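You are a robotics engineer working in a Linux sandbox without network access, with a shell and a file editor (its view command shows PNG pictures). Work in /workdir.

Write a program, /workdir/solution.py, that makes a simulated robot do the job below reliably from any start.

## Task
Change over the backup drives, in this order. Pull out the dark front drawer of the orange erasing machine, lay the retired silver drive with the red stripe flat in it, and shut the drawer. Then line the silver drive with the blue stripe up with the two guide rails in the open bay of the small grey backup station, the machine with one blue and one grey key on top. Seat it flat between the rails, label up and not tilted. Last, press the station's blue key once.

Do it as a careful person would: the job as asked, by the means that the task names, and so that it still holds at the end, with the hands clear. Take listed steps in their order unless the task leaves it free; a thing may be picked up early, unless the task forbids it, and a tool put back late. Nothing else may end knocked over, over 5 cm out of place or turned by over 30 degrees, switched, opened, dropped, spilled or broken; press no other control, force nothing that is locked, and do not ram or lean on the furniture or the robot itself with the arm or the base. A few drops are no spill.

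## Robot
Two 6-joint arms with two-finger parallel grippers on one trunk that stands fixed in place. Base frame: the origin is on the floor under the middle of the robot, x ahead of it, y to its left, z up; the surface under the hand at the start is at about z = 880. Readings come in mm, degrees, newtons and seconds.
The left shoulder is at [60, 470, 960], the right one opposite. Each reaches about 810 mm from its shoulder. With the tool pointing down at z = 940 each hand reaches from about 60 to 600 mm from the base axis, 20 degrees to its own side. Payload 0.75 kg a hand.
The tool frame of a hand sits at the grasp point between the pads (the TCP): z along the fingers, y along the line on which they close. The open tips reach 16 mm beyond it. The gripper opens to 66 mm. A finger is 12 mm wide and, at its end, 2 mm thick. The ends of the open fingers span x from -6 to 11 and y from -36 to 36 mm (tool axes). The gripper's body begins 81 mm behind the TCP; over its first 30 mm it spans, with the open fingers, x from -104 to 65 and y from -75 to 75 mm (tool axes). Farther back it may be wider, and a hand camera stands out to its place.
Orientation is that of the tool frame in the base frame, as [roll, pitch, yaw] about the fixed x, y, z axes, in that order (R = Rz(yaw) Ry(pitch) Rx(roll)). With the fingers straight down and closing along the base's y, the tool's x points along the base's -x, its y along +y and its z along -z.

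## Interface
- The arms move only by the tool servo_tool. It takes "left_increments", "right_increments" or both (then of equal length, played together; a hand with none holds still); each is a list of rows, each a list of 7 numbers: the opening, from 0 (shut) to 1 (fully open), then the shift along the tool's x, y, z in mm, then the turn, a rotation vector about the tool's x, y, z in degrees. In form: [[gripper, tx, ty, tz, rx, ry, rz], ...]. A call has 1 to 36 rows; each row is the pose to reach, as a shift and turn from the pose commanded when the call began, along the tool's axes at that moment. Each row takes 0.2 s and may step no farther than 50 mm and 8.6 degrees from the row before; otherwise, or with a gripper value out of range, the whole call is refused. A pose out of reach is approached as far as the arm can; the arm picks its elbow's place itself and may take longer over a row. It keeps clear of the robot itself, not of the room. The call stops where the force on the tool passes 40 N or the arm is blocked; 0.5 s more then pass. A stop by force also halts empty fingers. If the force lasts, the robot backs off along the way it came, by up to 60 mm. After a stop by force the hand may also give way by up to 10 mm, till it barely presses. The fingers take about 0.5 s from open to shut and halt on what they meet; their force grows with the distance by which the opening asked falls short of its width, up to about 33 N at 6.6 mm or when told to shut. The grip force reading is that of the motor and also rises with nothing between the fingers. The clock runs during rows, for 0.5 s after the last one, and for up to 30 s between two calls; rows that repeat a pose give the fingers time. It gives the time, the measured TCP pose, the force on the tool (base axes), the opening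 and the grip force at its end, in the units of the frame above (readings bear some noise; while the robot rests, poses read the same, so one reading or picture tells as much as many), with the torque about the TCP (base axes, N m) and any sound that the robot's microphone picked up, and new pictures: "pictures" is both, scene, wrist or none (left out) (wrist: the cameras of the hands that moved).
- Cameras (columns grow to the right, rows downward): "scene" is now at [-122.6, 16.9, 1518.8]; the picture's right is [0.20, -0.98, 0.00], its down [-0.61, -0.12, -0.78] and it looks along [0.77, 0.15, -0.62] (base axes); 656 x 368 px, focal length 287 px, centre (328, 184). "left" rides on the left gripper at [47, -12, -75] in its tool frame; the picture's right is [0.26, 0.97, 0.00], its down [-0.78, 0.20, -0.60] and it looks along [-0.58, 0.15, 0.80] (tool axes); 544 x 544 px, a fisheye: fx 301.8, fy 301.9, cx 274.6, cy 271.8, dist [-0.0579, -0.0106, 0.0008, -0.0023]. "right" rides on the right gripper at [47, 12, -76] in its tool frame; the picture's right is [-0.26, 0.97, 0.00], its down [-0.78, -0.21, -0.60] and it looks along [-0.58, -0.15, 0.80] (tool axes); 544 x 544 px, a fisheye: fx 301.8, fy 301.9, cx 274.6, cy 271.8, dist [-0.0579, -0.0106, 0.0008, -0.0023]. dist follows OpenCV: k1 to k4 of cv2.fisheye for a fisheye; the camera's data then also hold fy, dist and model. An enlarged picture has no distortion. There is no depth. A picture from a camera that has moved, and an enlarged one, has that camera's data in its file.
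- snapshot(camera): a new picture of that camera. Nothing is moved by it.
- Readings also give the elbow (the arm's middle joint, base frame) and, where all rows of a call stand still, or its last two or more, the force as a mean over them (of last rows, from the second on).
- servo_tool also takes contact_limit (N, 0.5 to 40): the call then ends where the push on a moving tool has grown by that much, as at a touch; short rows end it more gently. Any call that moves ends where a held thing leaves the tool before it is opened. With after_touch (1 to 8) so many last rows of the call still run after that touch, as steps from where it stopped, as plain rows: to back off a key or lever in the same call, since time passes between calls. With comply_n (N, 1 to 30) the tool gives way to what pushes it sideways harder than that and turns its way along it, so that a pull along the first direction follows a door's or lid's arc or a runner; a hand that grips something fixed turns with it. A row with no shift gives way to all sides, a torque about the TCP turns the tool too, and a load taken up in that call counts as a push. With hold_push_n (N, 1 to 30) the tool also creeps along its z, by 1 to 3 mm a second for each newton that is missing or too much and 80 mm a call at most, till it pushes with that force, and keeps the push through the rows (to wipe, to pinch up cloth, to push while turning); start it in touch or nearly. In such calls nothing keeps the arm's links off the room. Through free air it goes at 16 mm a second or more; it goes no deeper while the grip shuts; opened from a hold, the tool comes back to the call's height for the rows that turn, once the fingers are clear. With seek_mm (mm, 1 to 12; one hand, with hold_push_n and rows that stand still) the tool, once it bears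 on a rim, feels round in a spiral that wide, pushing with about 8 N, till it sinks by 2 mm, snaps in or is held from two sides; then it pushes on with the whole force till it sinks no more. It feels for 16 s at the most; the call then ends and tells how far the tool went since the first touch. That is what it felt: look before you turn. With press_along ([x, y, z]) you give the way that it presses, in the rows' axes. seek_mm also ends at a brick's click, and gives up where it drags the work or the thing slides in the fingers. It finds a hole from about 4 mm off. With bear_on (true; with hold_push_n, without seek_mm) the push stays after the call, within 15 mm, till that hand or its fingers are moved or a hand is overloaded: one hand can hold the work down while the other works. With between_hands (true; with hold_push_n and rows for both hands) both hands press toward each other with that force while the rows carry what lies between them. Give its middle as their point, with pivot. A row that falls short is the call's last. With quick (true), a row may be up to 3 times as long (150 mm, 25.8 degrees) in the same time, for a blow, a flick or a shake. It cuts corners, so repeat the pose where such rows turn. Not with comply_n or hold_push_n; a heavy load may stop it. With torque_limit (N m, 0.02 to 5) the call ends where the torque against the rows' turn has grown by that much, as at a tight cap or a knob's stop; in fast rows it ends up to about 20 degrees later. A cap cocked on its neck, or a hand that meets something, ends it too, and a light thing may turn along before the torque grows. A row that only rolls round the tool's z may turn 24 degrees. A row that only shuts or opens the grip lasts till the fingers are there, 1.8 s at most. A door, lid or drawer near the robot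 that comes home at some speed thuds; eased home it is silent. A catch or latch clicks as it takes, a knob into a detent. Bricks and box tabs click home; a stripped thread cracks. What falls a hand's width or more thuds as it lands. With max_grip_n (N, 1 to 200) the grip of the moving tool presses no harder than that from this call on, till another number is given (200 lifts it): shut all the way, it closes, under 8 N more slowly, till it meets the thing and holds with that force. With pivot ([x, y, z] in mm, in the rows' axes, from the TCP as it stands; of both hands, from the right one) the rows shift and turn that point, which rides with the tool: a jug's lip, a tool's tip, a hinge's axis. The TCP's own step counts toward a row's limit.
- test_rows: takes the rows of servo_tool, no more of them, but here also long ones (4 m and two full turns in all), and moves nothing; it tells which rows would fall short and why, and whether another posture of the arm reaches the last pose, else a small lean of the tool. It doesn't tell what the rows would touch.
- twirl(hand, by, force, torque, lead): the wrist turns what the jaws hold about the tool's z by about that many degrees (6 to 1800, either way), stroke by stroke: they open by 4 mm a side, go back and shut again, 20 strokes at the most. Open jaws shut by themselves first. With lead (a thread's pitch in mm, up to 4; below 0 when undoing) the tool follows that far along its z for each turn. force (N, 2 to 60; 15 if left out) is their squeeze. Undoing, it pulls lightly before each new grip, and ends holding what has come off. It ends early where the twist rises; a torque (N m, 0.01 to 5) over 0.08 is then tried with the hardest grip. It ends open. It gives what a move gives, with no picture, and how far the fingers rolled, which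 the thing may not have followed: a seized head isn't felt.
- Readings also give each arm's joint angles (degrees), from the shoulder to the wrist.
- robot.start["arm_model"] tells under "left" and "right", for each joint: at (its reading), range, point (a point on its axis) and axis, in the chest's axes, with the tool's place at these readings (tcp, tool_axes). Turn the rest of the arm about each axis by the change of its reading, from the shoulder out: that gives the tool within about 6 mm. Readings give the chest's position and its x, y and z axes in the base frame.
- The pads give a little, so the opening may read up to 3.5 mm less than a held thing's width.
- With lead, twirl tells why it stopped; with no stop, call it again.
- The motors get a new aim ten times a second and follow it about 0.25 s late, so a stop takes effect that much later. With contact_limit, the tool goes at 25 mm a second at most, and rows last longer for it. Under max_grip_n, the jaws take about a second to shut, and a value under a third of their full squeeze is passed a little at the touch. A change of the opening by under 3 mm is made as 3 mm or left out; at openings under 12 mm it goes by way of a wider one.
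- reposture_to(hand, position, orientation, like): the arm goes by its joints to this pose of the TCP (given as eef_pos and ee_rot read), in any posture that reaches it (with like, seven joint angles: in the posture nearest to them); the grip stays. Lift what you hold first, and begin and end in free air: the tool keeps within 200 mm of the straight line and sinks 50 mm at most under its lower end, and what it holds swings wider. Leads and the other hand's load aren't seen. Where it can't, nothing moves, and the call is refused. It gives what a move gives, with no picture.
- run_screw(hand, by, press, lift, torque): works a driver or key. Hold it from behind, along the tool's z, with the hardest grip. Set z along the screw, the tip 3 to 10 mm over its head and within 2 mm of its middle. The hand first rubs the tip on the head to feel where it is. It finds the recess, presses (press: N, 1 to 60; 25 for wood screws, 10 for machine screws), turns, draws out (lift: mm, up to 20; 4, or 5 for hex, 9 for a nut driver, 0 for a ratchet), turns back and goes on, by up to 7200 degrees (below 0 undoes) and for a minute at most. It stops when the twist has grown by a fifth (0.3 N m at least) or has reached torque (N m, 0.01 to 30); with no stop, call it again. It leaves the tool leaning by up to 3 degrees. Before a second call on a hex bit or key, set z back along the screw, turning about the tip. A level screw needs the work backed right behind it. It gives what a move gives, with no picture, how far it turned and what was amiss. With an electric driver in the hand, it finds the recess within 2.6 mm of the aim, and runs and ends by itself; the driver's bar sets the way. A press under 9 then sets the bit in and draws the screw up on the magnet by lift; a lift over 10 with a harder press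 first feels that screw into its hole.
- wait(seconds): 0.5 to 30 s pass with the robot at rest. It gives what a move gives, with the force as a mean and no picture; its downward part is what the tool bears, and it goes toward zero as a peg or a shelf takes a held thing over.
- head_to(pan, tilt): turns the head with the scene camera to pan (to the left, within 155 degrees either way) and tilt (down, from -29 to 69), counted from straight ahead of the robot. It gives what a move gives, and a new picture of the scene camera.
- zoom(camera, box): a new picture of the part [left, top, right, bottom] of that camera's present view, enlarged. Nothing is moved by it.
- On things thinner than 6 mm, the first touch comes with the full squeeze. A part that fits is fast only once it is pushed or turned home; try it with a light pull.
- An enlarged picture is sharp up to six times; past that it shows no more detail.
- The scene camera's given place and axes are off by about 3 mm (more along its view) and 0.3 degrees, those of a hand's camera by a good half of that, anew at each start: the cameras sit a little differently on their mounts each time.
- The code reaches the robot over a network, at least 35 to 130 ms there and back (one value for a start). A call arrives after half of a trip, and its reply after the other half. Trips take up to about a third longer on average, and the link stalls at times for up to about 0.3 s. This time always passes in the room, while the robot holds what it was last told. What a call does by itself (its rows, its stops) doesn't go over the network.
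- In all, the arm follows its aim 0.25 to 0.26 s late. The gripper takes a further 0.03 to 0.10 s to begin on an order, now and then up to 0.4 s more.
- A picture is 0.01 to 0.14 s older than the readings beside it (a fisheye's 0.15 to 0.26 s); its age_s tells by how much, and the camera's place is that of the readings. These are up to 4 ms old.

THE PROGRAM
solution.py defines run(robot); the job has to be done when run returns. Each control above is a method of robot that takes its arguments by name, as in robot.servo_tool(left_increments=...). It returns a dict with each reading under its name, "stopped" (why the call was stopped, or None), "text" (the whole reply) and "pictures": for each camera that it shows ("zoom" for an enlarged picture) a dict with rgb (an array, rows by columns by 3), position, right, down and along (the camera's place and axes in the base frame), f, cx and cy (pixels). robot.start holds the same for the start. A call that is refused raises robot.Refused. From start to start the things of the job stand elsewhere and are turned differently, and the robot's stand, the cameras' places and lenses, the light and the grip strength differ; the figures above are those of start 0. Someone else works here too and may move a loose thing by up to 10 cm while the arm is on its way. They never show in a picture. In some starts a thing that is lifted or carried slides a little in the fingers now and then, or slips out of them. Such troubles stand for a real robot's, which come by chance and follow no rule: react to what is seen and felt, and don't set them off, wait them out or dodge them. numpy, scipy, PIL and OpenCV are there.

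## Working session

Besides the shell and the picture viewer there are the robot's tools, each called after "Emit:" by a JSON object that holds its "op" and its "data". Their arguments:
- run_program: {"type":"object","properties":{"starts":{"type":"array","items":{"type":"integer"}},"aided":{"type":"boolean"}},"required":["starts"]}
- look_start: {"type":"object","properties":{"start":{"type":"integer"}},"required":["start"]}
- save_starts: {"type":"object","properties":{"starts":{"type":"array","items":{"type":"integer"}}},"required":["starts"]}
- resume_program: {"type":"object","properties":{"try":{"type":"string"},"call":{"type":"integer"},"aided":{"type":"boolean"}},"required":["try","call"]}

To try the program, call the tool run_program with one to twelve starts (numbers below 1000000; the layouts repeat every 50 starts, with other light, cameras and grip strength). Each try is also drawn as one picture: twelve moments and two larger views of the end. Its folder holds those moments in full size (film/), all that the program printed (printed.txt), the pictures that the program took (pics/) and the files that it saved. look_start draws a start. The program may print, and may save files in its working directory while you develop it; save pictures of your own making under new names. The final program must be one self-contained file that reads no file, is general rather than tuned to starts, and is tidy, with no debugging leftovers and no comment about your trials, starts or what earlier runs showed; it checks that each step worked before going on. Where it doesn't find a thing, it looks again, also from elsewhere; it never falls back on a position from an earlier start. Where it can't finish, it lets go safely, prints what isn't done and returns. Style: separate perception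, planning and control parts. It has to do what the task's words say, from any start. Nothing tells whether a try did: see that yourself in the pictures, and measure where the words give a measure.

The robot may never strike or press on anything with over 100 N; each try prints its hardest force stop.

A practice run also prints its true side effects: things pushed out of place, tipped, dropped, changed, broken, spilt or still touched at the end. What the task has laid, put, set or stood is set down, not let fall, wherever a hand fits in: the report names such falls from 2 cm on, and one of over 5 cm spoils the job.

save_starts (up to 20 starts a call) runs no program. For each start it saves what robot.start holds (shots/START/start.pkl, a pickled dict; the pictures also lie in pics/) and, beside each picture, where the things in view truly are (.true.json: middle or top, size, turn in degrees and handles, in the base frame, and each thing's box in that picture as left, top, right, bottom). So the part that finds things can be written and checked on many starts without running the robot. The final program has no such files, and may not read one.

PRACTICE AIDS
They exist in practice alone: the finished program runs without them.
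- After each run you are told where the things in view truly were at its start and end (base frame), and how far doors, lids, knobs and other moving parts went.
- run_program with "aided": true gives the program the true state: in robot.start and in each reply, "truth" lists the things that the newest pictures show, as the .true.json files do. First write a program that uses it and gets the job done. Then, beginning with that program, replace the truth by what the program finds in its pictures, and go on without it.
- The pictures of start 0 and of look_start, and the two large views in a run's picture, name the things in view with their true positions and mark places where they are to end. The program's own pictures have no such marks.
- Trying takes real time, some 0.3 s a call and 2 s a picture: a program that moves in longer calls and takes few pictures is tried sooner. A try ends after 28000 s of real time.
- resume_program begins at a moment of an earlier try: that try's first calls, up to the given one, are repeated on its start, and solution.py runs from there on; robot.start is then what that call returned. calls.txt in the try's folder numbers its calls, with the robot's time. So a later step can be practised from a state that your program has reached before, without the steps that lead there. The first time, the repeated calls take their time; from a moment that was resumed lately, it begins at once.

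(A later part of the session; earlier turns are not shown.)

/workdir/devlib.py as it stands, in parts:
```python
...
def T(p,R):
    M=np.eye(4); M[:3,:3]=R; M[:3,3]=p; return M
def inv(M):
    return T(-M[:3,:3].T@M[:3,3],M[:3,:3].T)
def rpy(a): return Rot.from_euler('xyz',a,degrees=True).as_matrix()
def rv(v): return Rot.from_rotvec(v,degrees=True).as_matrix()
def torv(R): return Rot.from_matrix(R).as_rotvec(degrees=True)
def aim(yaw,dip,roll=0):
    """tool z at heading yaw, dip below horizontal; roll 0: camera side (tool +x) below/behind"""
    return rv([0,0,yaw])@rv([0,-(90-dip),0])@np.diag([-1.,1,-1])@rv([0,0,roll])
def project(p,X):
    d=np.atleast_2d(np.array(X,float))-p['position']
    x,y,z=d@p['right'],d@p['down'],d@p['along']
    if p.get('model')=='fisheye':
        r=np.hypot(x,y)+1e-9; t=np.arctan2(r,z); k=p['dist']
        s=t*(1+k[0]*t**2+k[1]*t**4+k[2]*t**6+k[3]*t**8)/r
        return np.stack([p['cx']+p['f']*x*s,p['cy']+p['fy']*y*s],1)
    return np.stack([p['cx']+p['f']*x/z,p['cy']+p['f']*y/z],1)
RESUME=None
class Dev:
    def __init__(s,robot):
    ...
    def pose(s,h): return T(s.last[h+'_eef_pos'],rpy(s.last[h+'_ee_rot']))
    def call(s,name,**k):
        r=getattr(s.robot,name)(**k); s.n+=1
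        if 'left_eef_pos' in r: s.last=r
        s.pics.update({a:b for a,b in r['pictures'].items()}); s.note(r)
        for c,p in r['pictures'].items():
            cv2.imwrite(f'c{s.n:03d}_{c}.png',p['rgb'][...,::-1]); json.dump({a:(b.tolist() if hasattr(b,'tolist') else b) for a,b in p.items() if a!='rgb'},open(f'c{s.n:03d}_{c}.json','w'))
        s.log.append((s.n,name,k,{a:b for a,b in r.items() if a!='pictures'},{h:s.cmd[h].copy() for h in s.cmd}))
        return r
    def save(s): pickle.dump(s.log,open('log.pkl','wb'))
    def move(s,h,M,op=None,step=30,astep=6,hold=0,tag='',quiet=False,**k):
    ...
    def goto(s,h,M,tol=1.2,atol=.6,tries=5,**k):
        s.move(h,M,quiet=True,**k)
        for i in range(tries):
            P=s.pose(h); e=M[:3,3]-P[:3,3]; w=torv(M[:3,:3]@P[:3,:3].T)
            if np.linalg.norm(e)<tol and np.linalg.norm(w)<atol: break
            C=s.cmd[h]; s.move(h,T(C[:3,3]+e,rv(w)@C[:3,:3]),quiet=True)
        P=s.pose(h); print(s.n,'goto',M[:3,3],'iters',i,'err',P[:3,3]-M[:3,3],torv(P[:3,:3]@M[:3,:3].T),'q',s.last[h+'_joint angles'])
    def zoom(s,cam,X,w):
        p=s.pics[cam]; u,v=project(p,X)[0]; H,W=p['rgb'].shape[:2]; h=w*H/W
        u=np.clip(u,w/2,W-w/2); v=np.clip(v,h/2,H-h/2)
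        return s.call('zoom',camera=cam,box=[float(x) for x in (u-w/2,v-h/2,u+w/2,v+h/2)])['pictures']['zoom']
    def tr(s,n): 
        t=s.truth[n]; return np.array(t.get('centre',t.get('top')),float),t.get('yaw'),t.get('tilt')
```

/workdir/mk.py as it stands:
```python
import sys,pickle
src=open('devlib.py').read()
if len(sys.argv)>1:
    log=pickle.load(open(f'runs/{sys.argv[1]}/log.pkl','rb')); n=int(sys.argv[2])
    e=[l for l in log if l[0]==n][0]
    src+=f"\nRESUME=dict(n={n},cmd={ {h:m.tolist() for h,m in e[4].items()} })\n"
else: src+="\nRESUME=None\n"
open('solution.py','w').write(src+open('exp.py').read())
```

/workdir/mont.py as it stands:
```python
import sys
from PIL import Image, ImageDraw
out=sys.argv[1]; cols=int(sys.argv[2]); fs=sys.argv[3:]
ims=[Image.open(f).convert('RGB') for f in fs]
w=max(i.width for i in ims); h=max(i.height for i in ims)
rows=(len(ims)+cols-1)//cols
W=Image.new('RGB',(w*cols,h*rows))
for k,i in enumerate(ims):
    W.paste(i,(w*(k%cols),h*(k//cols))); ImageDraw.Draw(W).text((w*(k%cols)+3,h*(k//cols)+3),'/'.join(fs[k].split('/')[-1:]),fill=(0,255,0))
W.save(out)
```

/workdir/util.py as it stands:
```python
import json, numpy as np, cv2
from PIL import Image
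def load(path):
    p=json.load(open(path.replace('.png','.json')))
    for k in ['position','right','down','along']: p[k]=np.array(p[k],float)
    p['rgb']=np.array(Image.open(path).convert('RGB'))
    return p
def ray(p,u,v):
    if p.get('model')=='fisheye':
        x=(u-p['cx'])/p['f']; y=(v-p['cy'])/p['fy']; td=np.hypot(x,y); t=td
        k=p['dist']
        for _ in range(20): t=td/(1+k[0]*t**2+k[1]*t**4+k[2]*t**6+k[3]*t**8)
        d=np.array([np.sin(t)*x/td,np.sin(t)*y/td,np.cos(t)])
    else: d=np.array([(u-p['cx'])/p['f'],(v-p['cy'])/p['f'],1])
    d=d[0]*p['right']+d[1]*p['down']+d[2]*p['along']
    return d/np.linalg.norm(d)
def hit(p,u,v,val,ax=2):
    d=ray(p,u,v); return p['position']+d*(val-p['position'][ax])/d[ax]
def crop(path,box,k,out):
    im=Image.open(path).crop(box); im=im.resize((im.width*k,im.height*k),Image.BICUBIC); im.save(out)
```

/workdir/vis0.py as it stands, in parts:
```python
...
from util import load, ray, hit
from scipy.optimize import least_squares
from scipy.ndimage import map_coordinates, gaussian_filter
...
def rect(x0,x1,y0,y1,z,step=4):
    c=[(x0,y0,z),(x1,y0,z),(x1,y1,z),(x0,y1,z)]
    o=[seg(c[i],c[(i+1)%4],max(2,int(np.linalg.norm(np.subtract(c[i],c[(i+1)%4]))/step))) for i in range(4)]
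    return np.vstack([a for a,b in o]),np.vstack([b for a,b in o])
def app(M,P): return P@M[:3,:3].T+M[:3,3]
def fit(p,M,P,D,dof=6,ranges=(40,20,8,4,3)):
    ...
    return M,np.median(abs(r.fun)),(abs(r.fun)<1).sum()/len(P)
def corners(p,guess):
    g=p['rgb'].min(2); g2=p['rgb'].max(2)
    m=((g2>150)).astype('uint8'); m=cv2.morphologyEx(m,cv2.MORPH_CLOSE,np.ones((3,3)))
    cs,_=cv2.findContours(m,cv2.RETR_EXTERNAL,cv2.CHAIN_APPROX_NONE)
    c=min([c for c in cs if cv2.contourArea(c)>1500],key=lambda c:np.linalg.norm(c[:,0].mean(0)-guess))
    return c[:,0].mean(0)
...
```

```bash
cd /workdir; python3 - <<'E'
v=open('vis0.py').read()
body=v[v.index('from scipy.optimize'):v.index('def corners')]
s=open('devlib.py').read()
s=s.replace("RESUME=None\n",body+"RESUME=None\n")
open('devlib.py','w').write(s)
E
cat > exp.py <<'E'
def run(robot):
    d=Dev(robot)
    d.call('snapshot',camera='scene')
    def st(): print('     drive',d.tr('weekly backup drive'),'hand',d.pose('left')[:3,3],d.last['left_ee_rot'])
    up=lambda M,z:T(M[:3,3]+[0,0,z],M[:3,:3])
    b,yb,_=d.tr('weekly backup drive')
    D=T([b[0],b[1],889.5],rv([0,0,yb]))
    P,Dd=rect(-35,35,-50,50,0)
    R=aim(yb+90,18,90)
    E=rv([0,0,3.1]); C=np.eye(4)
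    def W(M): return C@T(M[:3,3],M[:3,:3]@E)
    def look():
        nonlocal C
        p=d.call('snapshot',camera='left')['pictures']['left']
        H=d.pose('left'); Hc=T(H[:3,3],H[:3,:3]@E.T)
        M,e,k=fit(p,H@inv(Hc)@C@D,P,Dd,6,(20,14,8,4,3))
        Ht=D@inv(M)@H
        print('   look: true',Ht[:3,3],'read',H[:3,3],'rot',torv(Ht[:3,:3]@Hc[:3,:3].T),round(e,2),k)
        if k>.5: C=Hc@inv(Ht)
    d.move('left',W(T([200,b[1],1010],aim(0,50,90))),op=1)
    d.move('left',W(T([150,b[1],980],R)),op=1); look()
    d.goto('left',W(T([145,b[1],945],R))); look()
    d.goto('left',W(T([145,b[1],905],R))); d.call('snapshot',camera='left')
    d.goto('left',W(T([186,b[1],903],R))); d.call('snapshot',camera='left'); st()
    d.goto('left',W(T([186,b[1],913],R))); d.call('snapshot',camera='left'); st()
    for op in [.8,.6,.4,.25]:
        d.move('left',d.cmd['left'],op=op,pictures='wrist',quiet=True); st()
    d.move('left',d.cmd['left'],op=0,pictures='both'); st()
    d.zoom('scene',b,150)
    d.move('left',up(d.cmd['left'],25),pictures='wrist'); st()
    d.goto('left',W(T([400,250,985],R)))
    d.call('snapshot',camera='left'); d.zoom('scene',[500,250,950],150); st()
    d.goto('left',W(T([465,250,970],R)))
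    d.call('snapshot',camera='left'); d.zoom('scene',[530,250,950],150); st()
    d.save()
E
python3 mk.py 008_start0 60
```

```text
(no output)
```

Emit:
{"op": "resume_program", "data": {"try": "008_start0", "call": 60, "aided": true}}

```text
start 0: the program ran to its end; ended at 141 s after 52 calls; force stops 11, the hardest at 66 N; side effects: drive week is still touched; drive week doesn't lie flat; picture: runs/009_start0/film.png
truly, at the start (base frame, mm): degausser tray middle [506.0, -50.0, 928.0], slid to 0.0 (shut 0.0, open 145.0); retired drive middle [316.0, 112.0, 885.0], turned 160.0 degrees; weekly backup drive middle [291.0, 269.0, 885.0], turned -131.0 degrees; backup station bay top [577.0, 250.0, 920.0], turned -90.0 degrees; backup station backup key middle [665.0, 278.0, 968.0], slid to -0.0 (shut 0.0, open 2.0); drive crusher lever middle [506.0, -420.0, 1241.0], turned to -0.0 degrees (shut 0.0, open 52.0); voice recorder middle [305.0, 460.0, 889.0], turned -76.0 degrees; drive crusher ram middle [540.0, -420.0, 972.0], slid to 0.0 (shut 0.0, open 30.0); backup station middle [595.0, 250.0, 922.0], turned -90.0 degrees; backup station verify key middle [665.0, 222.0, 968.0], slid to -0.0 (shut 0.0, open 2.0); microfiche drawer middle [392.0, 171.0, 740.0], slid to 0.0 (shut 0.0, open 343.0); recorder charger middle [601.0, 450.0, 900.0], turned -90.0 degrees; degausser erase key middle [462.0, -120.0, 1015.0], slid to -0.0 (shut 0.0, open 2.0); dictation deck erase key middle [490.0, 595.0, 928.0], slid to -0.0 (shut 0.0, open 2.0); degausser middle [595.0, -50.0, 965.0], turned -90.0 degrees
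truly, at the end (base frame, mm): degausser tray middle [361.0, -50.0, 928.0], slid to 145.0 (shut 0.0, open 145.0); retired drive middle [316.0, 112.0, 885.0], turned 160.0 degrees; degausser tray inside top [399.0, -50.0, 919.0], turned -90.0 degrees; weekly backup drive middle [162.0, 268.0, 862.0], turned -91.0 degrees; backup station bay top [577.0, 250.0, 920.0], turned -90.0 degrees; backup station backup key middle [665.0, 278.0, 968.0], slid to -0.0 (shut 0.0, open 2.0); backup station middle [595.0, 250.0, 922.0], turned -90.0 degrees; backup station verify key middle [665.0, 222.0, 968.0], slid to -0.0 (shut 0.0, open 2.0); degausser power switch middle [459.0, 51.0, 938.0], slid to 0.0 (shut 0.0, open 12.0); recorder charger middle [601.0, 450.0, 900.0], turned -90.0 degrees; microfiche drawer middle [392.0, 171.0, 740.0], slid to 0.0 (shut 0.0, open 343.0); voice recorder middle [305.0, 460.0, 889.0], turned -76.0 degrees; degausser middle [595.0, -50.0, 965.0], turned -90.0 degrees; backup station cord middle [788.0, 189.0, 911.0]; degausser erase key middle [462.0, -120.0, 1015.0], slid to -0.0 (shut 0.0, open 2.0); drive crusher lever middle [506.0, -420.0, 1241.0], turned to -0.0 degrees (shut 0.0, open 52.0)
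truly, parts that move: degausser tray slides from 0 (shut) to 145 (open) mm: 0 at the start, 0 to 145 on the way, 145 at the end; backup station backup key slides from 0 (shut) to 2 (open) mm: -0 at the start, -0 to -0 on the way, -0 at the end; drive crusher lever turns from 0 (shut) to 52 (open) degrees: -0 at the start, -0 to -0 on the way, -0 at the end; drive crusher ram slides from 0 (shut) to 30 (open) mm: 0 at the start, 0 to 0 on the way, 0 at the end; backup station verify key slides from 0 (shut) to 2 (open) mm: -0 at the start, -0 to -0 on the way, -0 at the end; microfiche drawer slides from 0 (shut) to 343 (open) mm: 0 at the start, 0 to 0 on the way, 0 at the end; degausser erase key slides from 0 (shut) to 2 (open) mm: -0 at the start, -0 to -0 on the way, -0 at the end; dictation deck erase key slides from 0 (shut) to 2 (open) mm: -0 at the start, -0 to -0 on the way, -0 at the end
mm and 3.0 degrees)
90  left cmd [214.7 257.6 886. ] err [-9.5 -9.9 47.3] rot [-2.2 -5.9 -1.7] F [-4.8, 2.7, 6.8] gap 64.3 0.0 q [103.7, 18.8, 0.0, 146.4, -76.3, 93.1, 74.4] stop stopped in row 2 (left hand): the force on the tool passed its limit at 54 N (the readings are from after the stop); the commanded pose is now the measured one
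     | left hand out of reach, approached as far as the arm can: row 2 (row 2: the arm would meet the robot's body; short by 20.0 mm and 3.0 degrees)
91  left cmd [214.7 257.6 886. ] err [ -9.2 -10.4  47.5] rot [-1.7 -6.  -1.8] F [-4.9, 1.2, 3.7] gap 64.3 0.1 q [103.7, 18.8, 0.0, 146.4, -76.5, 93.1, 74.0] stop stopped in row 2 (left hand): the force on the tool passed its limit at 54 N (the readings are from after the stop); the commanded pose is now the measured one
     | left hand out of reach, approached as far as the arm can: row 2 (row 2: the arm would meet the robot's body; short by 22.0 mm and 3.0 degrees)
91 goto [214.7 257.6 886. ] iters 4 err [ -9.2 -10.4  47.5] [-1.7 -6.  -1.8] q [103.7, 18.8, 0.0, 146.4, -76.5, 93.1, 74.0]
     drive (array([165., 268., 864.]), -93.0, 28) hand [205.5 247.2 933.5] [90.4, -1.6, 90.2]
     drive (array([164., 268., 863.]), -92.0, 30) hand [205.5 247.2 931.9] [90.9, -1.3, 90.1]
     drive (array([164., 268., 863.]), -92.0, 30) hand [205.5 247.2 931.9] [90.9, -1.0, 90.1]
     drive (array([163., 268., 862.]), -91.0, 30) hand [205.5 247.2 931.9] [90.9, -1.0, 90.1]
     drive (array([163., 268., 862.]), -91.0, 30) hand [205.5 247.2 931.9] [90.9, -1.0, 90.1]
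97  left cmd [205.5 247.2 933.5] err [ 0.   0.  -1.6] rot [-0.6  0.5 -0.1] F [0.0, -1.0, -0.6] gap 0.0 23.7 q [103.6, 18.8, 0.0, 146.4, -76.5, 92.7, 74.5] stop None
     drive (array([163., 268., 862.]), -91.0, 30) hand [205.5 247.2 931.9] [90.9, -1.0, 90.1]
99  left cmd [205.5 247.2 958.5] err [ 0.1 -0.9 -5.5] rot [0.2 0.6 0. ] F [-2.3, -8.8, -11.1] gap 0.0 24.0 q [103.5, 13.5, 0.0, 146.4, -76.6, 93.8, 68.6] stop None
     drive (array([163., 268., 862.]), -91.0, 30) hand [205.6 246.3 953. ] [91.0, -1.8, 90.2]
105 goto [410.1 241.3 999.5] iters 4 err [-1.6  0.2 -0.6] [0.  0.3 0.2] q [57.6, 5.6, 0.0, 134.7, -109.8, 65.9, 49.3]
     drive (array([162., 268., 862.]), -91.0, 30) hand [408.5 241.5 998.9] [96.7, -3.4, 91.9]
110 goto [476.8 242.6 997.9] iters 2 err [ 0.3 -0.1 -0.2] [ 0.2 -0.1  0.3] q [47.2, 11.8, 0.0, 125.8, -118.0, 59.0, 49.6]
     drive (array([162., 268., 862.]), -91.0, 30) hand [477.1 242.5 997.7] [96.3, -3.6, 92.0]
```

```bash
cd /workdir; P=runs/009_start0; head -22 $P/printed.txt | cut -c1-230; ls $P/c*.png | tr '\n' ' '
```

```text
62  left cmd [ 200.  269. 1010.] err [-0.6 -1.6 -1.7] rot [0.4 0.1 0.1] F [2.7, -14.4, 1.2] gap 66.0 0.0 q [86.8, -26.5, 0.0, 134.7, -41.7, 74.6, 6.2] stop None
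63  left cmd [150. 269. 980.] err [ 2.3 -0.8  2.4] rot [-0.6 -0.  -0. ] F [0.2, -1.8, 5.4] gap 66.0 0.1 q [115.6, -6.9, 0.0, 144.2, -58.6, 93.3, 50.1] stop None
   look: true [ 144.5  281.7 1019.9] read [152.3 268.2 982.4] rot [-0.6 11.6 -1. ] 0.22 0.7619047619047619
70 goto [168.1 256.5 909. ] iters 4 err [-0.4  0.9 -1.8] [0.4 0.  0.2] q [112.3, 20.7, 0.0, 144.5, -64.5, 89.9, 72.6]
   look: true [190.6 261.8 914.8] read [167.7 257.4 907.2] rot [-13.    3.9  -1.1] 1.81 0.14285714285714285
     | left hand out of reach, approached as far as the arm can: row 1 (row 1: the arm would meet the robot's body; short by 13.0 mm and 0.0 degrees)
     | left hand out of reach, approached as far as the arm can: row 1 (row 1: the arm would meet the robot's body; short by 17.0 mm and 0.0 degrees)
     | left hand out of reach, approached as far as the arm can: row 1 (row 1: the arm would meet the robot's body; short by 19.0 mm and 0.0 degrees)
     | left hand out of reach, approached as far as the arm can: row 1 (row 1: the arm would meet the robot's body; short by 18.0 mm and 0.0 degrees)
     | left hand out of reach, approached as far as the arm can: row 1 (row 1: the arm would meet the robot's body; short by 19.0 mm and 0.0 degrees)
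     | left hand out of reach, approached as far as the arm can: row 1 (row 1: the arm would meet the robot's body; short by 18.0 mm and 0.0 degrees)
77 goto [176.2 257.  869.9] iters 4 err [-8.1  0.7 36.2] [-0.4 -0.1  0.3] q [112.3, 21.0, 0.0, 144.5, -64.7, 89.8, 73.8]
80  left cmd [262.3 242.8 668.6] err [-57.    7.9 263. ] rot [-2.6 -2.   1.3] F [-4.4, 2.3, 6.5] gap 64.6 0.1 q [103.3, 15.6, 0.0, 146.1, -74.1, 90.2, 71.3] stop stopped in row 8 (left hand): the force on the tool passed its limit
     | left hand out of reach, approached as far as the arm can: row 8 (row 8: the arm would meet the robot's body; short by 19.0 mm and 0.0 degrees)
81  left cmd [216.7 257.7 876.2] err [-11.2  -7.4  55.7] rot [-2.5 -2.4 -0.2] F [-4.7, 2.9, 5.7] gap 64.3 0.2 q [103.4, 16.1, 0.0, 146.1, -74.4, 90.7, 72.0] stop stopped in row 2 (left hand): the force on the tool passed its limit
     | left hand out of reach, approached as far as the arm can: row 2 (row 2: the arm would meet the robot's body; short by 28.0 mm and 1.0 degrees)
82  left cmd [216.7 257.7 876.2] err [-11.7  -7.8  55.9] rot [-2.7 -3.1 -0.4] F [-5.0, 2.1, 5.8] gap 64.6 0.1 q [103.6, 16.7, 0.0, 146.2, -74.7, 91.2, 72.8] stop stopped in row 2 (left hand): the force on the tool passed its limit
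     | left hand out of reach, approached as far as the arm can: row 2 (row 2: the arm would meet the robot's body; short by 30.0 mm and 2.0 degrees)
83  left cmd [216.7 257.7 876.2] err [-12.3  -8.1  55.9] rot [-2.5 -3.9 -0.8] F [-6.0, 1.2, 4.6] gap 64.3 0.1 q [103.8, 17.4, 0.0, 146.2, -74.9, 91.8, 73.3] stop stopped in row 2 (left hand): the force on the tool passed its limit
     | left hand out of reach, approached as far as the arm can: row 2 (row 2: the arm would meet the robot's body; short by 30.0 mm and 2.0 degrees)
84  left cmd [216.7 257.7 876.2] err [-13.   -8.4  55.8] rot [-2.5 -4.6 -1. ] F [-4.5, 1.7, 4.8] gap 64.6 0.0 q [104.0, 18.0, 0.0, 146.2, -75.1, 92.3, 73.9] stop stopped in row 2 (left hand): the force on the tool passed its limit
     | left hand out of reach, approached as far as the arm can: row 2 (row 2: the arm would meet the robot's body; short by 29.0 mm and 2.0 degrees)
runs/009_start0/c061_scene.png runs/009_start0/c064_left.png runs/009_start0/c071_left.png runs/009_start0/c078_left.png runs/009_start0/c085_left.png runs/009_start0/c092_left.png runs/009_start0/c093_left.png runs/009_start0/c094_left.png runs/009_start0/c095_left.png runs/009_start0/c096_left.png runs/009_start0/c097_left.png runs/009_start0/c097_scene.png runs/009_start0/c098_zoom.png runs/009_start0/c099_left.png runs/009_start0/c106_left.png runs/009_start0/c107_zoom.png runs/009_start0/c111_left.png runs/009_start0/c112_zoom.png 
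```

```bash
cd /workdir; P=runs/009_start0; python3 mont.py tmp/a.png 3 $P/c064_left.png $P/c071_left.png $P/c111_left.png $P/c098_zoom.png $P/c107_zoom.png $P/c112_zoom.png
```

```text
(no output)
```

View /workdir/tmp/a.png

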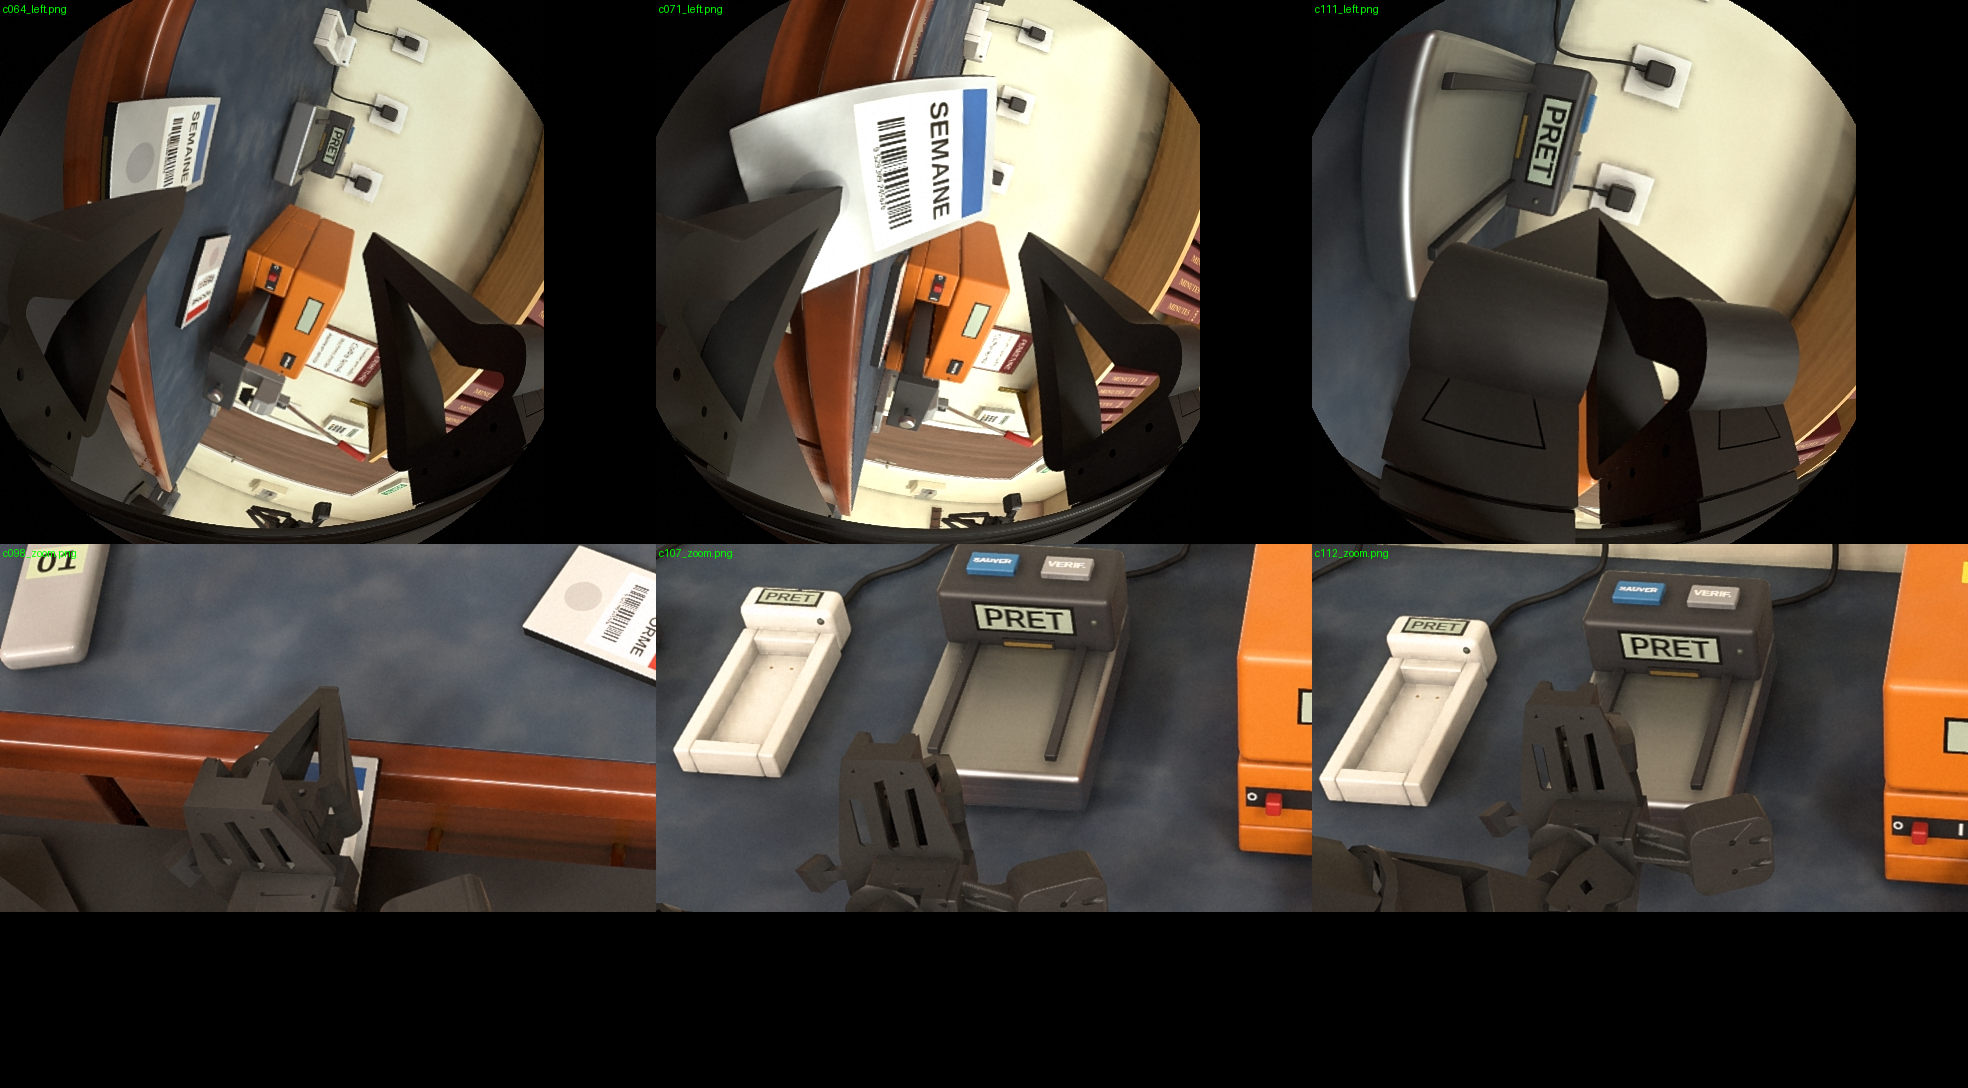

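```bash
cd /workdir; python3 - <<'E'
from vis0 import *
P,D=rect(-35,35,-50,50,0)
def correct(p,C):
    q=dict(p); q['position']=app(C,p['position'][None])[0]
    for k in ['right','down','along']: q[k]=C[:3,:3]@p[k]
    return q
B=T([291,269,889.5],rv([0,0,-131])); Rd=T([316,112,889.5],rv([0,0,160]))
Pall=np.vstack([app(B,P),app(Rd,P)]); Dall=np.vstack([D@B[:3,:3].T,D@Rd[:3,:3].T])
p=load('runs/003_start0/pics/003_zoom.png'); M,e,k=fit(p,np.eye(4),Pall,Dall,6,(10,6,4,3)); print(e,k,app(M,np.array([[300,200,889.]])),torv(M[:3,:3]))
Cs=T(np.array([300,200,889.])-app(M,np.array([[300,200,889.]]))[0],np.eye(3))
p=load('runs/003_start0/pics/000_left.png'); p=load('shots/0/pics/000_left.png'); M,e,k=fit(p,T([0,0,0],np.eye(3)),Pall,Dall,6,(14,10,6,4,3)); print(e,k,torv(M[:3,:3])); Cl=inv(M)
s=correct(load('runs/003_start0/pics/002_zoom.png'),Cs); l=correct(load('runs/003_start0/pics/004_zoom.png'),Cl)
def tri(a,b):
    A=np.zeros((3,3)); y=np.zeros(3)
    for p,uv in [(s,a),(l,b)]:
        d=ray(p,*uv); Q=np.eye(3)-np.outer(d,d); A+=Q; y+=Q@p['position']
    X=np.linalg.solve(A,y); return X-[577,250,920],np.linalg.norm(project(s,X)-a).round(1)
pickle.dump((s,l),open('tmp/st.pkl','wb'))
a=cv2.resize(s['rgb'][30:360,160:480],None,fx=3,fy=3,interpolation=cv2.INTER_CUBIC); b=cv2.resize(l['rgb'][20:515,70:480],None,fx=2,fy=2,interpolation=cv2.INTER_CUBIC)
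im=np.hstack([a,b]).astype(float); cv2.imwrite('tmp/a.png',(255*(im/255)**.75).astype('uint8')[...,::-1])
E
```

```text
0.07161625780499443 1.0 [[298.9 202.  886.6]] [0.5 0.1 0.1]
0.0788492403062793 1.0 [ 0.7 -0.2 -2.5]
```

View /workdir/tmp/a.png

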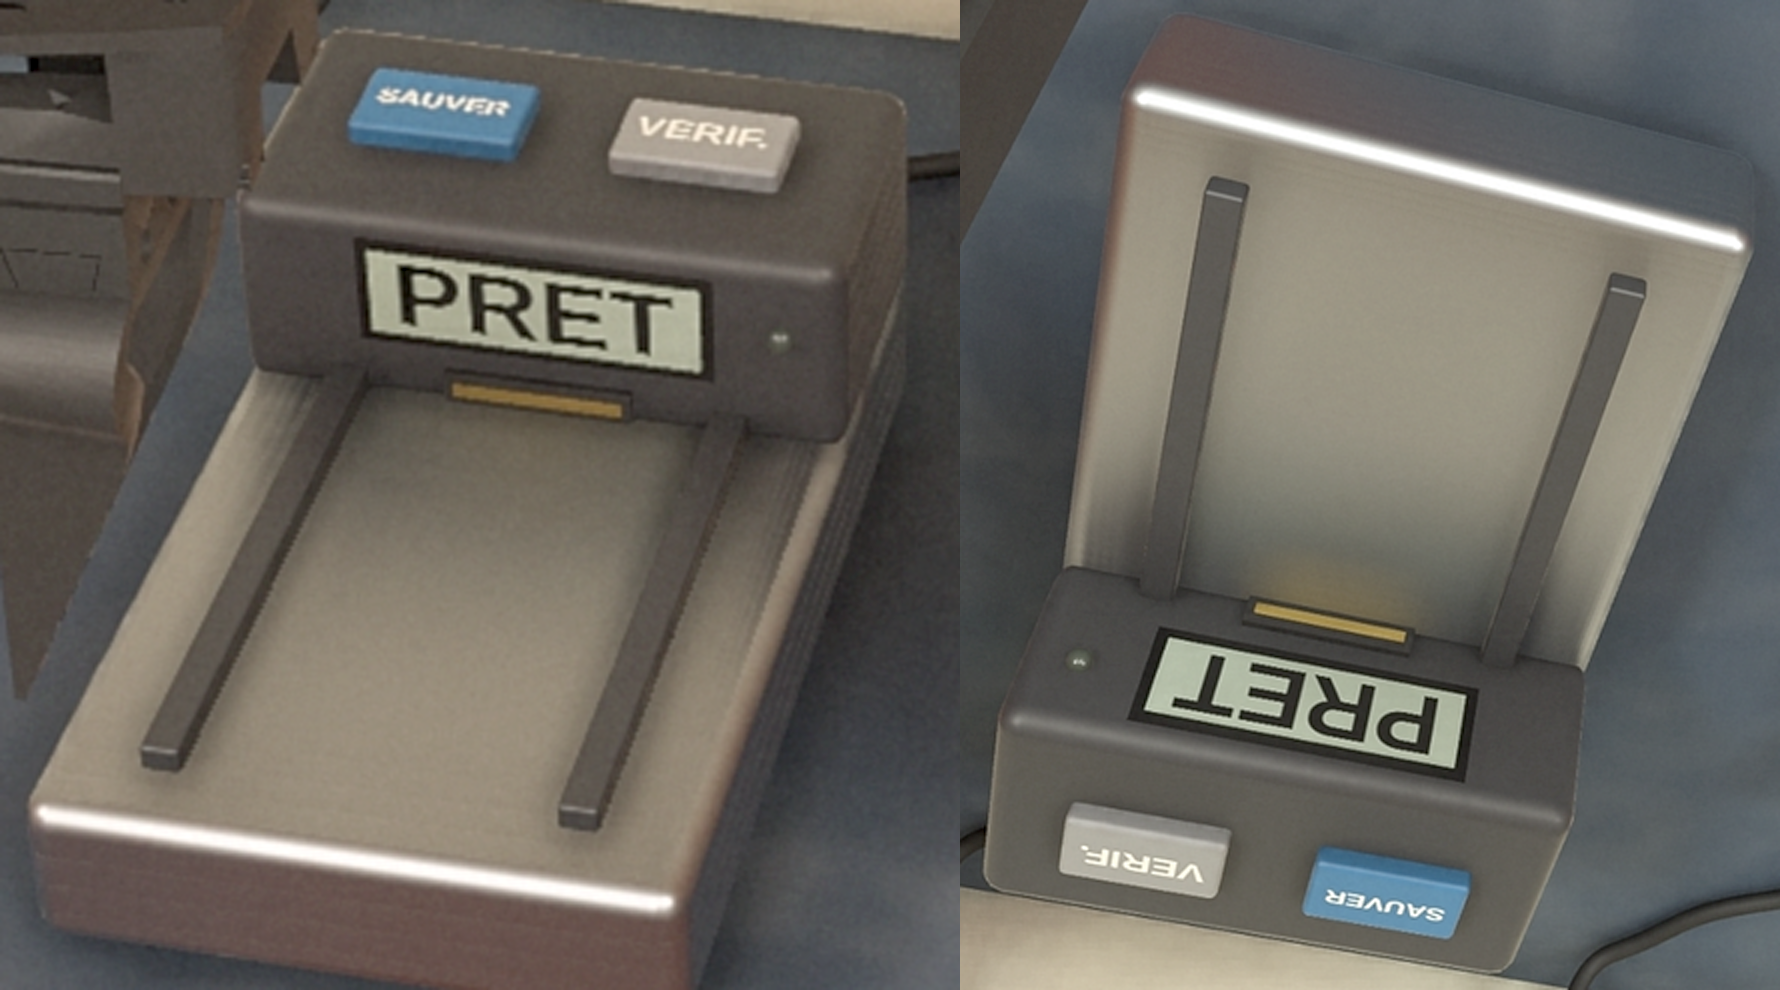

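```bash
cd /workdir; python3 - <<'E'
from vis0 import *
s,l=pickle.load(open('tmp/st.pkl','rb'))
fs=lambda u,v:(160+u/3,30+v/3); fl=lambda u,v:(70+(u-960)/2,20+v/2)
O=np.array([577,250,920])
pts={'disp tl':((364,247),(1470,696),None),'disp tr':((704,289),(1165,637),None),'disp bl':((371,334),(1470,696),None)}
S={'railL front bot outer':((143,768),920,2),'railL front bot inner':((179,771),920,2),'railR fb inner':((561,827),920,2),'railR fb outer':((598,830),920,2),'deck/tower':((400,388),920,2),'deck/tower r':((680,423),920,2),'key tl':((375,68),970,2),'key tr':((542,83),970,2),'key fl':((349,124),970,2),'key fr':((520,143),970,2),'grey fl':((610,156),970,2),'grey fr':((780,176),970,2)}
L={'railL front bot outer':((1646,277),920,2),'railL front bot inner':((1613,272),920,2),'railR fb inner':((1248,183),920,2),'railR fb outer':((1212,177),920,2),'deck/tower':((1450,640),920,2),'deck/tower r':((1210,591),920,2),'key tl':((1454,939),970,2),'key tr':((1303,916),970,2),'key fl':((1470,887),970,2),'key fr':((1315,862),970,2),'grey fl':((1230,843),970,2),'grey fr':((1065,817),970,2)}
for n in S: print(n,hit(s,*fs(*S[n][0]),*S[n][1:])-O,hit(l,*fl(*L[n][0]),*L[n][1:])-O)
x=hit(s,*fs(400,388),920)[0]; x2=hit(l,*fl(1450,640),920)[0]
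for n,a,b in [('disp tl',(364,247),(1457,767)),('disp tr',(704,289),(1144,712)),('disp bl',(372,333),(1466,698)),('disp br',(701,373),(1168,641)),('gold tl',(451,383),(1405,642)),('gold br',(621,418),(1257,603)),('tower top',(540,238),(1290,772))]:
    print(n,hit(s,*fs(*a),x,0)-O,hit(l,*fl(*b),x2,0)-O)
x=hit(s,*fs(160,770),920)[0]; x2=hit(l,*fl(1630,274),920)[0]
print('rail top',hit(s,*fs(160,751),x,0)-O,hit(l,*fl(1628,292),x2,0)-O)
p=load('runs/003_start0/pics/001_zoom.png'); p['position']+=[1.1,-2,2.4]
O=np.array([465,-50,880])
for n,uv,x in [('disp tr',(320,18),464.5),('disp br',(314,56),464.5),('disp bl',(153,33),464.5),('key tl',(472,42),460),('key br',(556,95),460),('sw tl',(72,115),464.5),('sw br',(172,156),464.5),('panel tl',(192,133),449),('panel br',(452,245),449),('panel bl',(184,203),449)]: print(n,hit(p,*uv,x,0)-O)
E
```

```text
railL front bot outer [-70.4  44.9   0. ] [-70.5  44.6   0. ]
railL front bot inner [-69.9  37.9   0. ] [-69.7  37.7   0. ]
railR fb inner [-70.7 -37.6   0. ] [-70.1 -38.1   0. ]
railR fb outer [-70.2 -44.6   0. ] [-69.4 -45.2   0. ]
deck/tower [54.6 30.8  0. ] [56.6 29.   0. ]
deck/tower r [ 54.5 -29.9   0. ] [ 56.2 -30.1   0. ]
key tl [98.7 45.7 50. ] [102.2  46.5  50. ]
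key tr [100.1   9.5  50. ] [103.3  10.3  50. ]
key fl [77.3 44.9 50. ] [79.3 45.6 50. ]
key fr [77.5  8.2 50. ] [80.2  9.5 50. ]
grey fl [ 76.6 -11.3  50. ] [ 78.5 -10.2  50. ]
grey fr [ 76.5 -47.3  50. ] [ 79.7 -47.   50. ]
disp tl [54.6 35.9 35.7] [56.6 35.7 34.9]
disp tr [ 54.6 -36.1  35.4] [ 56.6 -35.8  35.8]
disp bl [54.6 35.9 13.7] [56.6 35.2 15.8]
disp br [ 54.6 -34.8  13.7] [ 56.6 -35.8  16. ]
gold tl [54.6 19.5  3. ] [56.6 18.3  3.2]
gold br [ 54.6 -17.1  -0.7] [ 56.6 -18.6   0.4]
tower top [54.6 -2.  43.3] [56.6 -1.1 44. ]
rail top [-70.3  41.    4.9] [-70.3  41.1   5.8]
disp tr [ -0.5  13.7 146. ]
disp br [ -0.5  13.3 123.6]
disp bl [ -0.5  85.1 124.6]
key tl [ -5.  -50.6 147.3]
key br [ -5.  -90.5 123.5]
sw tl [ -0.5 119.2  66.4]
sw br [-0.5 70.2 48.6]
panel tl [-16.   62.3  80.8]
panel br [-16.  -62.6  32.3]
panel bl [-16.   61.9  34.1]
```

```bash
cd /workdir; python3 - <<'E'
from vis0 import *
log=pickle.load(open('runs/009_start0/log.pkl','rb'))
def toolcam(n):
    p=load(f'runs/009_start0/c{n:03d}_left.png'); r=[l[3] for l in log if l[0]<=n and 'left_eef_pos' in l[3]][-1]
    Hi=inv(T(r['left_eef_pos'],rpy(r['left_ee_rot']))); q=dict(p); q['position']=app(Hi,p['position'][None])[0]
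    for k in ['right','down','along']: q[k]=Hi[:3,:3]@p[k]
    return q
p=toolcam(64); c=toolcam(111); print(p['position'])
for n,uv,y in [('-y tip',(185,187),-33),('-y tip2',(184,214),-33),('-y base',(87,432),-33),('+y tip',(373,233),33),('+y tip2',(363,254),33),('+y base',(389,462),33),('+y hole',(418,455),33),('+y knuckle',(490,320),33),('+y k2',(525,345),33),('+y k3',(520,385),33)]: print(n,hit(p,*uv,y,1))
print('closed tip',hit(c,286,208,0,1),hit(c,277,465,0,1),hit(c,340,296,0,1),hit(c,390,320,0,1))
def tri(a,b,sgn):
    A=np.zeros((3,3)); y=np.zeros(3)
    for q,uv,o in [(p,a,-sgn*33),(c,b,0)]:
        d=ray(q,*uv); Q=np.eye(3)-np.outer(d,d); A+=Q; y+=Q@(q['position']+[0,o,0])
    return np.linalg.solve(A,y)
print('tri tip',tri((373,233),(286,208),1),tri((185,187),(286,208),-1),'base',tri((389,462),(277,465),1),'knuckle',tri((490,320),(368,298),1))
for n,uv in [('outer -y',(172,252)),('knuckle far -y',(135,243)),('outer +y',(420,303)),('knuckle +y far',(470,318))]:
    print(n,[hit(c,*uv,x,0) for x in (12,20,28)])
E
```

```text
[ 46.8 -11.8 -76.1]
-y tip [  4.8 -33.   21.3]
-y tip2 [ -8.5 -33.   26. ]
-y base [ -7.2 -33.  -62.2]
+y tip [ 9.4 33.  10. ]
+y tip2 [ 0.5 33.  10. ]
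+y base [-14.1  33.  -58.7]
+y hole [ -3.   33.  -61.2]
+y knuckle [ 26.3  33.  -48.4]
+y k2 [ 30.  33. -58.]
+y k3 [ 25.9  33.  -62.9]
closed tip [15.3  0.  -2.5] [  4.6   0.  -63.7] [ 29.3   0.  -53.3] [ 34.9   0.  -62.2]
tri tip [ 7.2  2.9 15.6] [ 9.3  2.2 11.3] base [-25.    8.1 -55.3] knuckle [ 21.5  10.3 -42.1]
outer -y [array([ 12. , -23.2, -28.1]), array([ 20. , -20.5, -39.1]), array([ 28. , -17.9, -50.1])]
knuckle far -y [array([ 12. , -31.6, -27.8]), array([ 20. , -27. , -38.9]), array([ 28. , -22.4, -49.9])]
outer +y [array([ 12. ,  34.2, -27.6]), array([ 20. ,  23.7, -38.7]), array([ 28. ,  13.2, -49.8])]
knuckle +y far [array([ 12. ,  53.1, -29.6]), array([ 20. ,  38.2, -40.3]), array([ 28. ,  23.4, -50.9])]
```

```bash
cd /workdir; python3 - <<'E'
s=open('devlib.py').read()
s=s.replace("""            if np.linalg.norm(e)<tol and np.linalg.norm(w)<atol: break
""","""            if np.linalg.norm(e)<tol and np.linalg.norm(w)<atol: break
            if s.last['stopped'] or 'out of reach' in s.last['text']: s.save(); raise SystemError('blocked')
""")
open('devlib.py','w').write(s)
s=open('exp.py').read()
s=s.replace("        if k>.5: C=Hc@inv(Ht)\n","")
s=s.replace("T([150,b[1],980],R)),op=1); look()","T([150,b[1]-25,980],R)),op=1); look()")
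s=s.replace("T([145,b[1],945],R))); look()","T([140,b[1]-20,950],R))); look()")
s=s.replace("T([145,b[1],905],R)","T([140,b[1],905],R)")
s=s.replace("    d.save()","""    d.goto('left',W(T([470,250,960],R)))
    d.call('snapshot',camera='left'); d.zoom('scene',[530,250,950],120); st()
    d.save()""")
open('exp.py','w').write(s)
E
python3 mk.py 008_start0 60
```

```text
(no output)
```

Emit:
{"op": "resume_program", "data": {"try": "008_start0", "call": 60, "aided": true}}

```text
start 0: the program ran to its end; ended at 128 s after 43 calls; force stops 0; side effects: drive week is still touched; drive week doesn't lie flat; picture: runs/010_start0/film.png
truly, at the start (base frame, mm): degausser tray middle [506.0, -50.0, 928.0], slid to 0.0 (shut 0.0, open 145.0); retired drive middle [316.0, 112.0, 885.0], turned 160.0 degrees; weekly backup drive middle [291.0, 269.0, 885.0], turned -131.0 degrees; backup station bay top [577.0, 250.0, 920.0], turned -90.0 degrees; backup station backup key middle [665.0, 278.0, 968.0], slid to -0.0 (shut 0.0, open 2.0); drive crusher lever middle [506.0, -420.0, 1241.0], turned to -0.0 degrees (shut 0.0, open 52.0); voice recorder middle [305.0, 460.0, 889.0], turned -76.0 degrees; drive crusher ram middle [540.0, -420.0, 972.0], slid to 0.0 (shut 0.0, open 30.0); backup station middle [595.0, 250.0, 922.0], turned -90.0 degrees; backup station verify key middle [665.0, 222.0, 968.0], slid to -0.0 (shut 0.0, open 2.0); microfiche drawer middle [392.0, 171.0, 740.0], slid to 0.0 (shut 0.0, open 343.0); recorder charger middle [601.0, 450.0, 900.0], turned -90.0 degrees; degausser erase key middle [462.0, -120.0, 1015.0], slid to -0.0 (shut 0.0, open 2.0); dictation deck erase key middle [490.0, 595.0, 928.0], slid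 to -0.0 (shut 0.0, open 2.0); degausser middle [595.0, -50.0, 965.0], turned -90.0 degrees
truly, at the end (base frame, mm): degausser tray middle [361.0, -50.0, 928.0], slid to 145.0 (shut 0.0, open 145.0); retired drive middle [316.0, 112.0, 885.0], turned 160.0 degrees; degausser tray inside top [399.0, -50.0, 919.0], turned -90.0 degrees; weekly backup drive middle [513.0, 250.0, 943.0], turned -89.0 degrees; backup station bay top [577.0, 250.0, 920.0], turned -90.0 degrees; backup station backup key middle [665.0, 278.0, 968.0], slid to -0.0 (shut 0.0, open 2.0); backup station middle [595.0, 250.0, 922.0], turned -90.0 degrees; backup station verify key middle [665.0, 222.0, 968.0], slid to -0.0 (shut 0.0, open 2.0); microfiche drawer middle [392.0, 171.0, 740.0], slid to 0.0 (shut 0.0, open 343.0); recorder charger middle [601.0, 450.0, 900.0], turned -90.0 degrees; voice recorder middle [305.0, 460.0, 889.0], turned -76.0 degrees; backup station cord middle [788.0, 189.0, 911.0]; degausser middle [595.0, -50.0, 965.0], turned -90.0 degrees; dictation deck erase key middle [490.0, 595.0, 928.0], slid to -0.0 (shut 0.0, open 2.0); recorder charger cord middle [784.0, 389.0, 910.0]; degausser erase key middle [462.0, -120.0, 1015.0], slid to -0.0 (shut 0.0, open 2.0)
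truly, parts that move: degausser tray slides from 0 (shut) to 145 (open) mm: 0 at the start, 0 to 145 on the way, 145 at the end; backup station backup key slides from 0 (shut) to 2 (open) mm: -0 at the start, -0 to -0 on the way, -0 at the end; drive crusher lever turns from 0 (shut) to 52 (open) degrees: -0 at the start, -0 to -0 on the way, -0 at the end; drive crusher ram slides from 0 (shut) to 30 (open) mm: 0 at the start, 0 to 0 on the way, 0 at the end; backup station verify key slides from 0 (shut) to 2 (open) mm: -0 at the start, -0 to -0 on the way, -0 at the end; microfiche drawer slides from 0 (shut) to 343 (open) mm: 0 at the start, 0 to 0 on the way, 0 at the end; degausser erase key slides from 0 (shut) to 2 (open) mm: -0 at the start, -0 to -0 on the way, -0 at the end; dictation deck erase key slides from 0 (shut) to 2 (open) mm: -0 at the start, -0 to -0 on the way, -0 at the end
r [3.1 0.8 1.7] rot [-0.2 -0.2  0.1] F [2.7, 3.3, 3.6] gap 66.0 0.1 q [113.0, -2.8, 0.0, 140.0, -60.4, 92.4, 48.6] stop None
   look: true [153.6 249.6 976.9] read [153.1 244.8 981.7] rot [1.3 0.8 0.8] 0.07 1.0
70 goto [140. 249. 950.] iters 4 err [ 0.3  0.6 -1. ] [ 0.5 -0.3 -0.2] q [116.2, 3.5, 0.0, 141.6, -57.9, 90.0, 55.7]
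   look: true [140.9 253.7 945. ] read [140.3 249.6 949. ] rot [0.9 0.6 0.8] 0.09 0.9285714285714286
73 goto [140. 269. 905.] iters 1 err [-0.6 -0.2 -0.1] [-0.2 -0.4 -0.2] q [118.6, 11.3, 0.0, 146.2, -56.6, 84.2, 67.5]
76 goto [186. 269. 903.] iters 1 err [ 1.  -0.4  0.5] [-0.1 -0.  -0. ] q [107.1, 9.5, 0.0, 149.9, -67.0, 79.3, 67.1]
     drive (array([222., 269., 885.]), -89.0, 0) hand [187.  268.6 903.5] [108.0, -2.8, 90.0]
83 goto [186. 269. 913.] iters 4 err [ 0.1 -1.2  0.9] [-0.4  0.3  0.1] q [107.2, 6.6, 0.0, 149.6, -66.3, 80.3, 64.4]
     drive (array([222., 268., 885.]), -88.0, 0) hand [186.1 267.8 913.9] [108.3, -2.5, 90.1]
     drive (array([224., 268., 888.]), -88.0, 3) hand [185.9 267.6 913.8] [108.3, -2.6, 89.9]
     drive (array([226., 268., 891.]), -88.0, 7) hand [185.9 267.6 913.8] [108.3, -2.6, 89.9]
     drive (array([228., 268., 894.]), -88.0, 11) hand [185.9 267.6 913.8] [108.3, -2.5, 89.9]
     drive (array([229., 268., 897.]), -89.0, 14) hand [185.9 267.6 913.8] [108.3, -2.5, 89.9]
89  left cmd [183.4 267.5 910.9] err [2.5 0.1 3.1] rot [-0.4 -0.6  0.1] F [-0.3, 1.4, 4.0] gap 8.8 33.2 q [107.3, 6.6, 0.0, 149.6, -66.3, 80.4, 64.4] stop None
     drive (array([230., 268., 899.]), -89.0, 16) hand [185.9 267.6 914. ] [108.3, -2.5, 89.9]
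91  left cmd [183.4 267.5 935.9] err [ 3.4  2.2 -3.5] rot [ 1.1 -0.9 -0. ] F [2.6, 1.5, -14.0] gap 8.8 32.4 q [107.3, 2.1, 0.0, 149.4, -65.5, 82.7, 58.6] stop None
     drive (array([231., 270., 916.]), -89.0, 18) hand [186.8 269.7 932.4] [108.0, -4.0, 89.8]
93 goto [400. 250. 985.] iters 1 err [ 0.8  0.5 -0.1] [-0.   0.1  0.1] q [56.0, -0.2, 0.0, 135.5, -100.6, 54.3, 40.3]
     drive (array([444., 249., 967.]), -89.0, 18) hand [400.8 250.5 984.9] [108.1, -2.9, 90.1]
97 goto [465. 250. 970.] iters 1 err [ 0.9 -0.1  0.3] [ 0.1  0.1 -0. ] q [46.0, 8.4, 0.0, 127.7, -109.8, 47.7, 43.3]
     drive (array([509., 249., 953.]), -89.0, 18) hand [465.9 249.9 970.3] [108.1, -3.0, 90.0]
101 goto [470. 250. 960.] iters 1 err [-0.2  0.5  0.3] [ 0.2  0.2 -0. ] q [45.3, 10.1, 0.0, 127.6, -111.9, 47.8, 45.7]
     drive (array([513., 250., 943.]), -89.0, 18) hand [469.8 250.5 960.3] [108.2, -3.1, 90.0]
```

```bash
cd /workdir; P=runs/010_start0; python3 mont.py tmp/a.png 3 $P/c077_left.png $P/c094_left.png $P/c102_left.png $P/c090_zoom.png $P/c095_zoom.png $P/c103_zoom.png; python3 -c "
from PIL import Image
Image.open('tmp/a.png').crop((0,0,1968,912)).save('tmp/a.png')"
```

```text
(no output)
```

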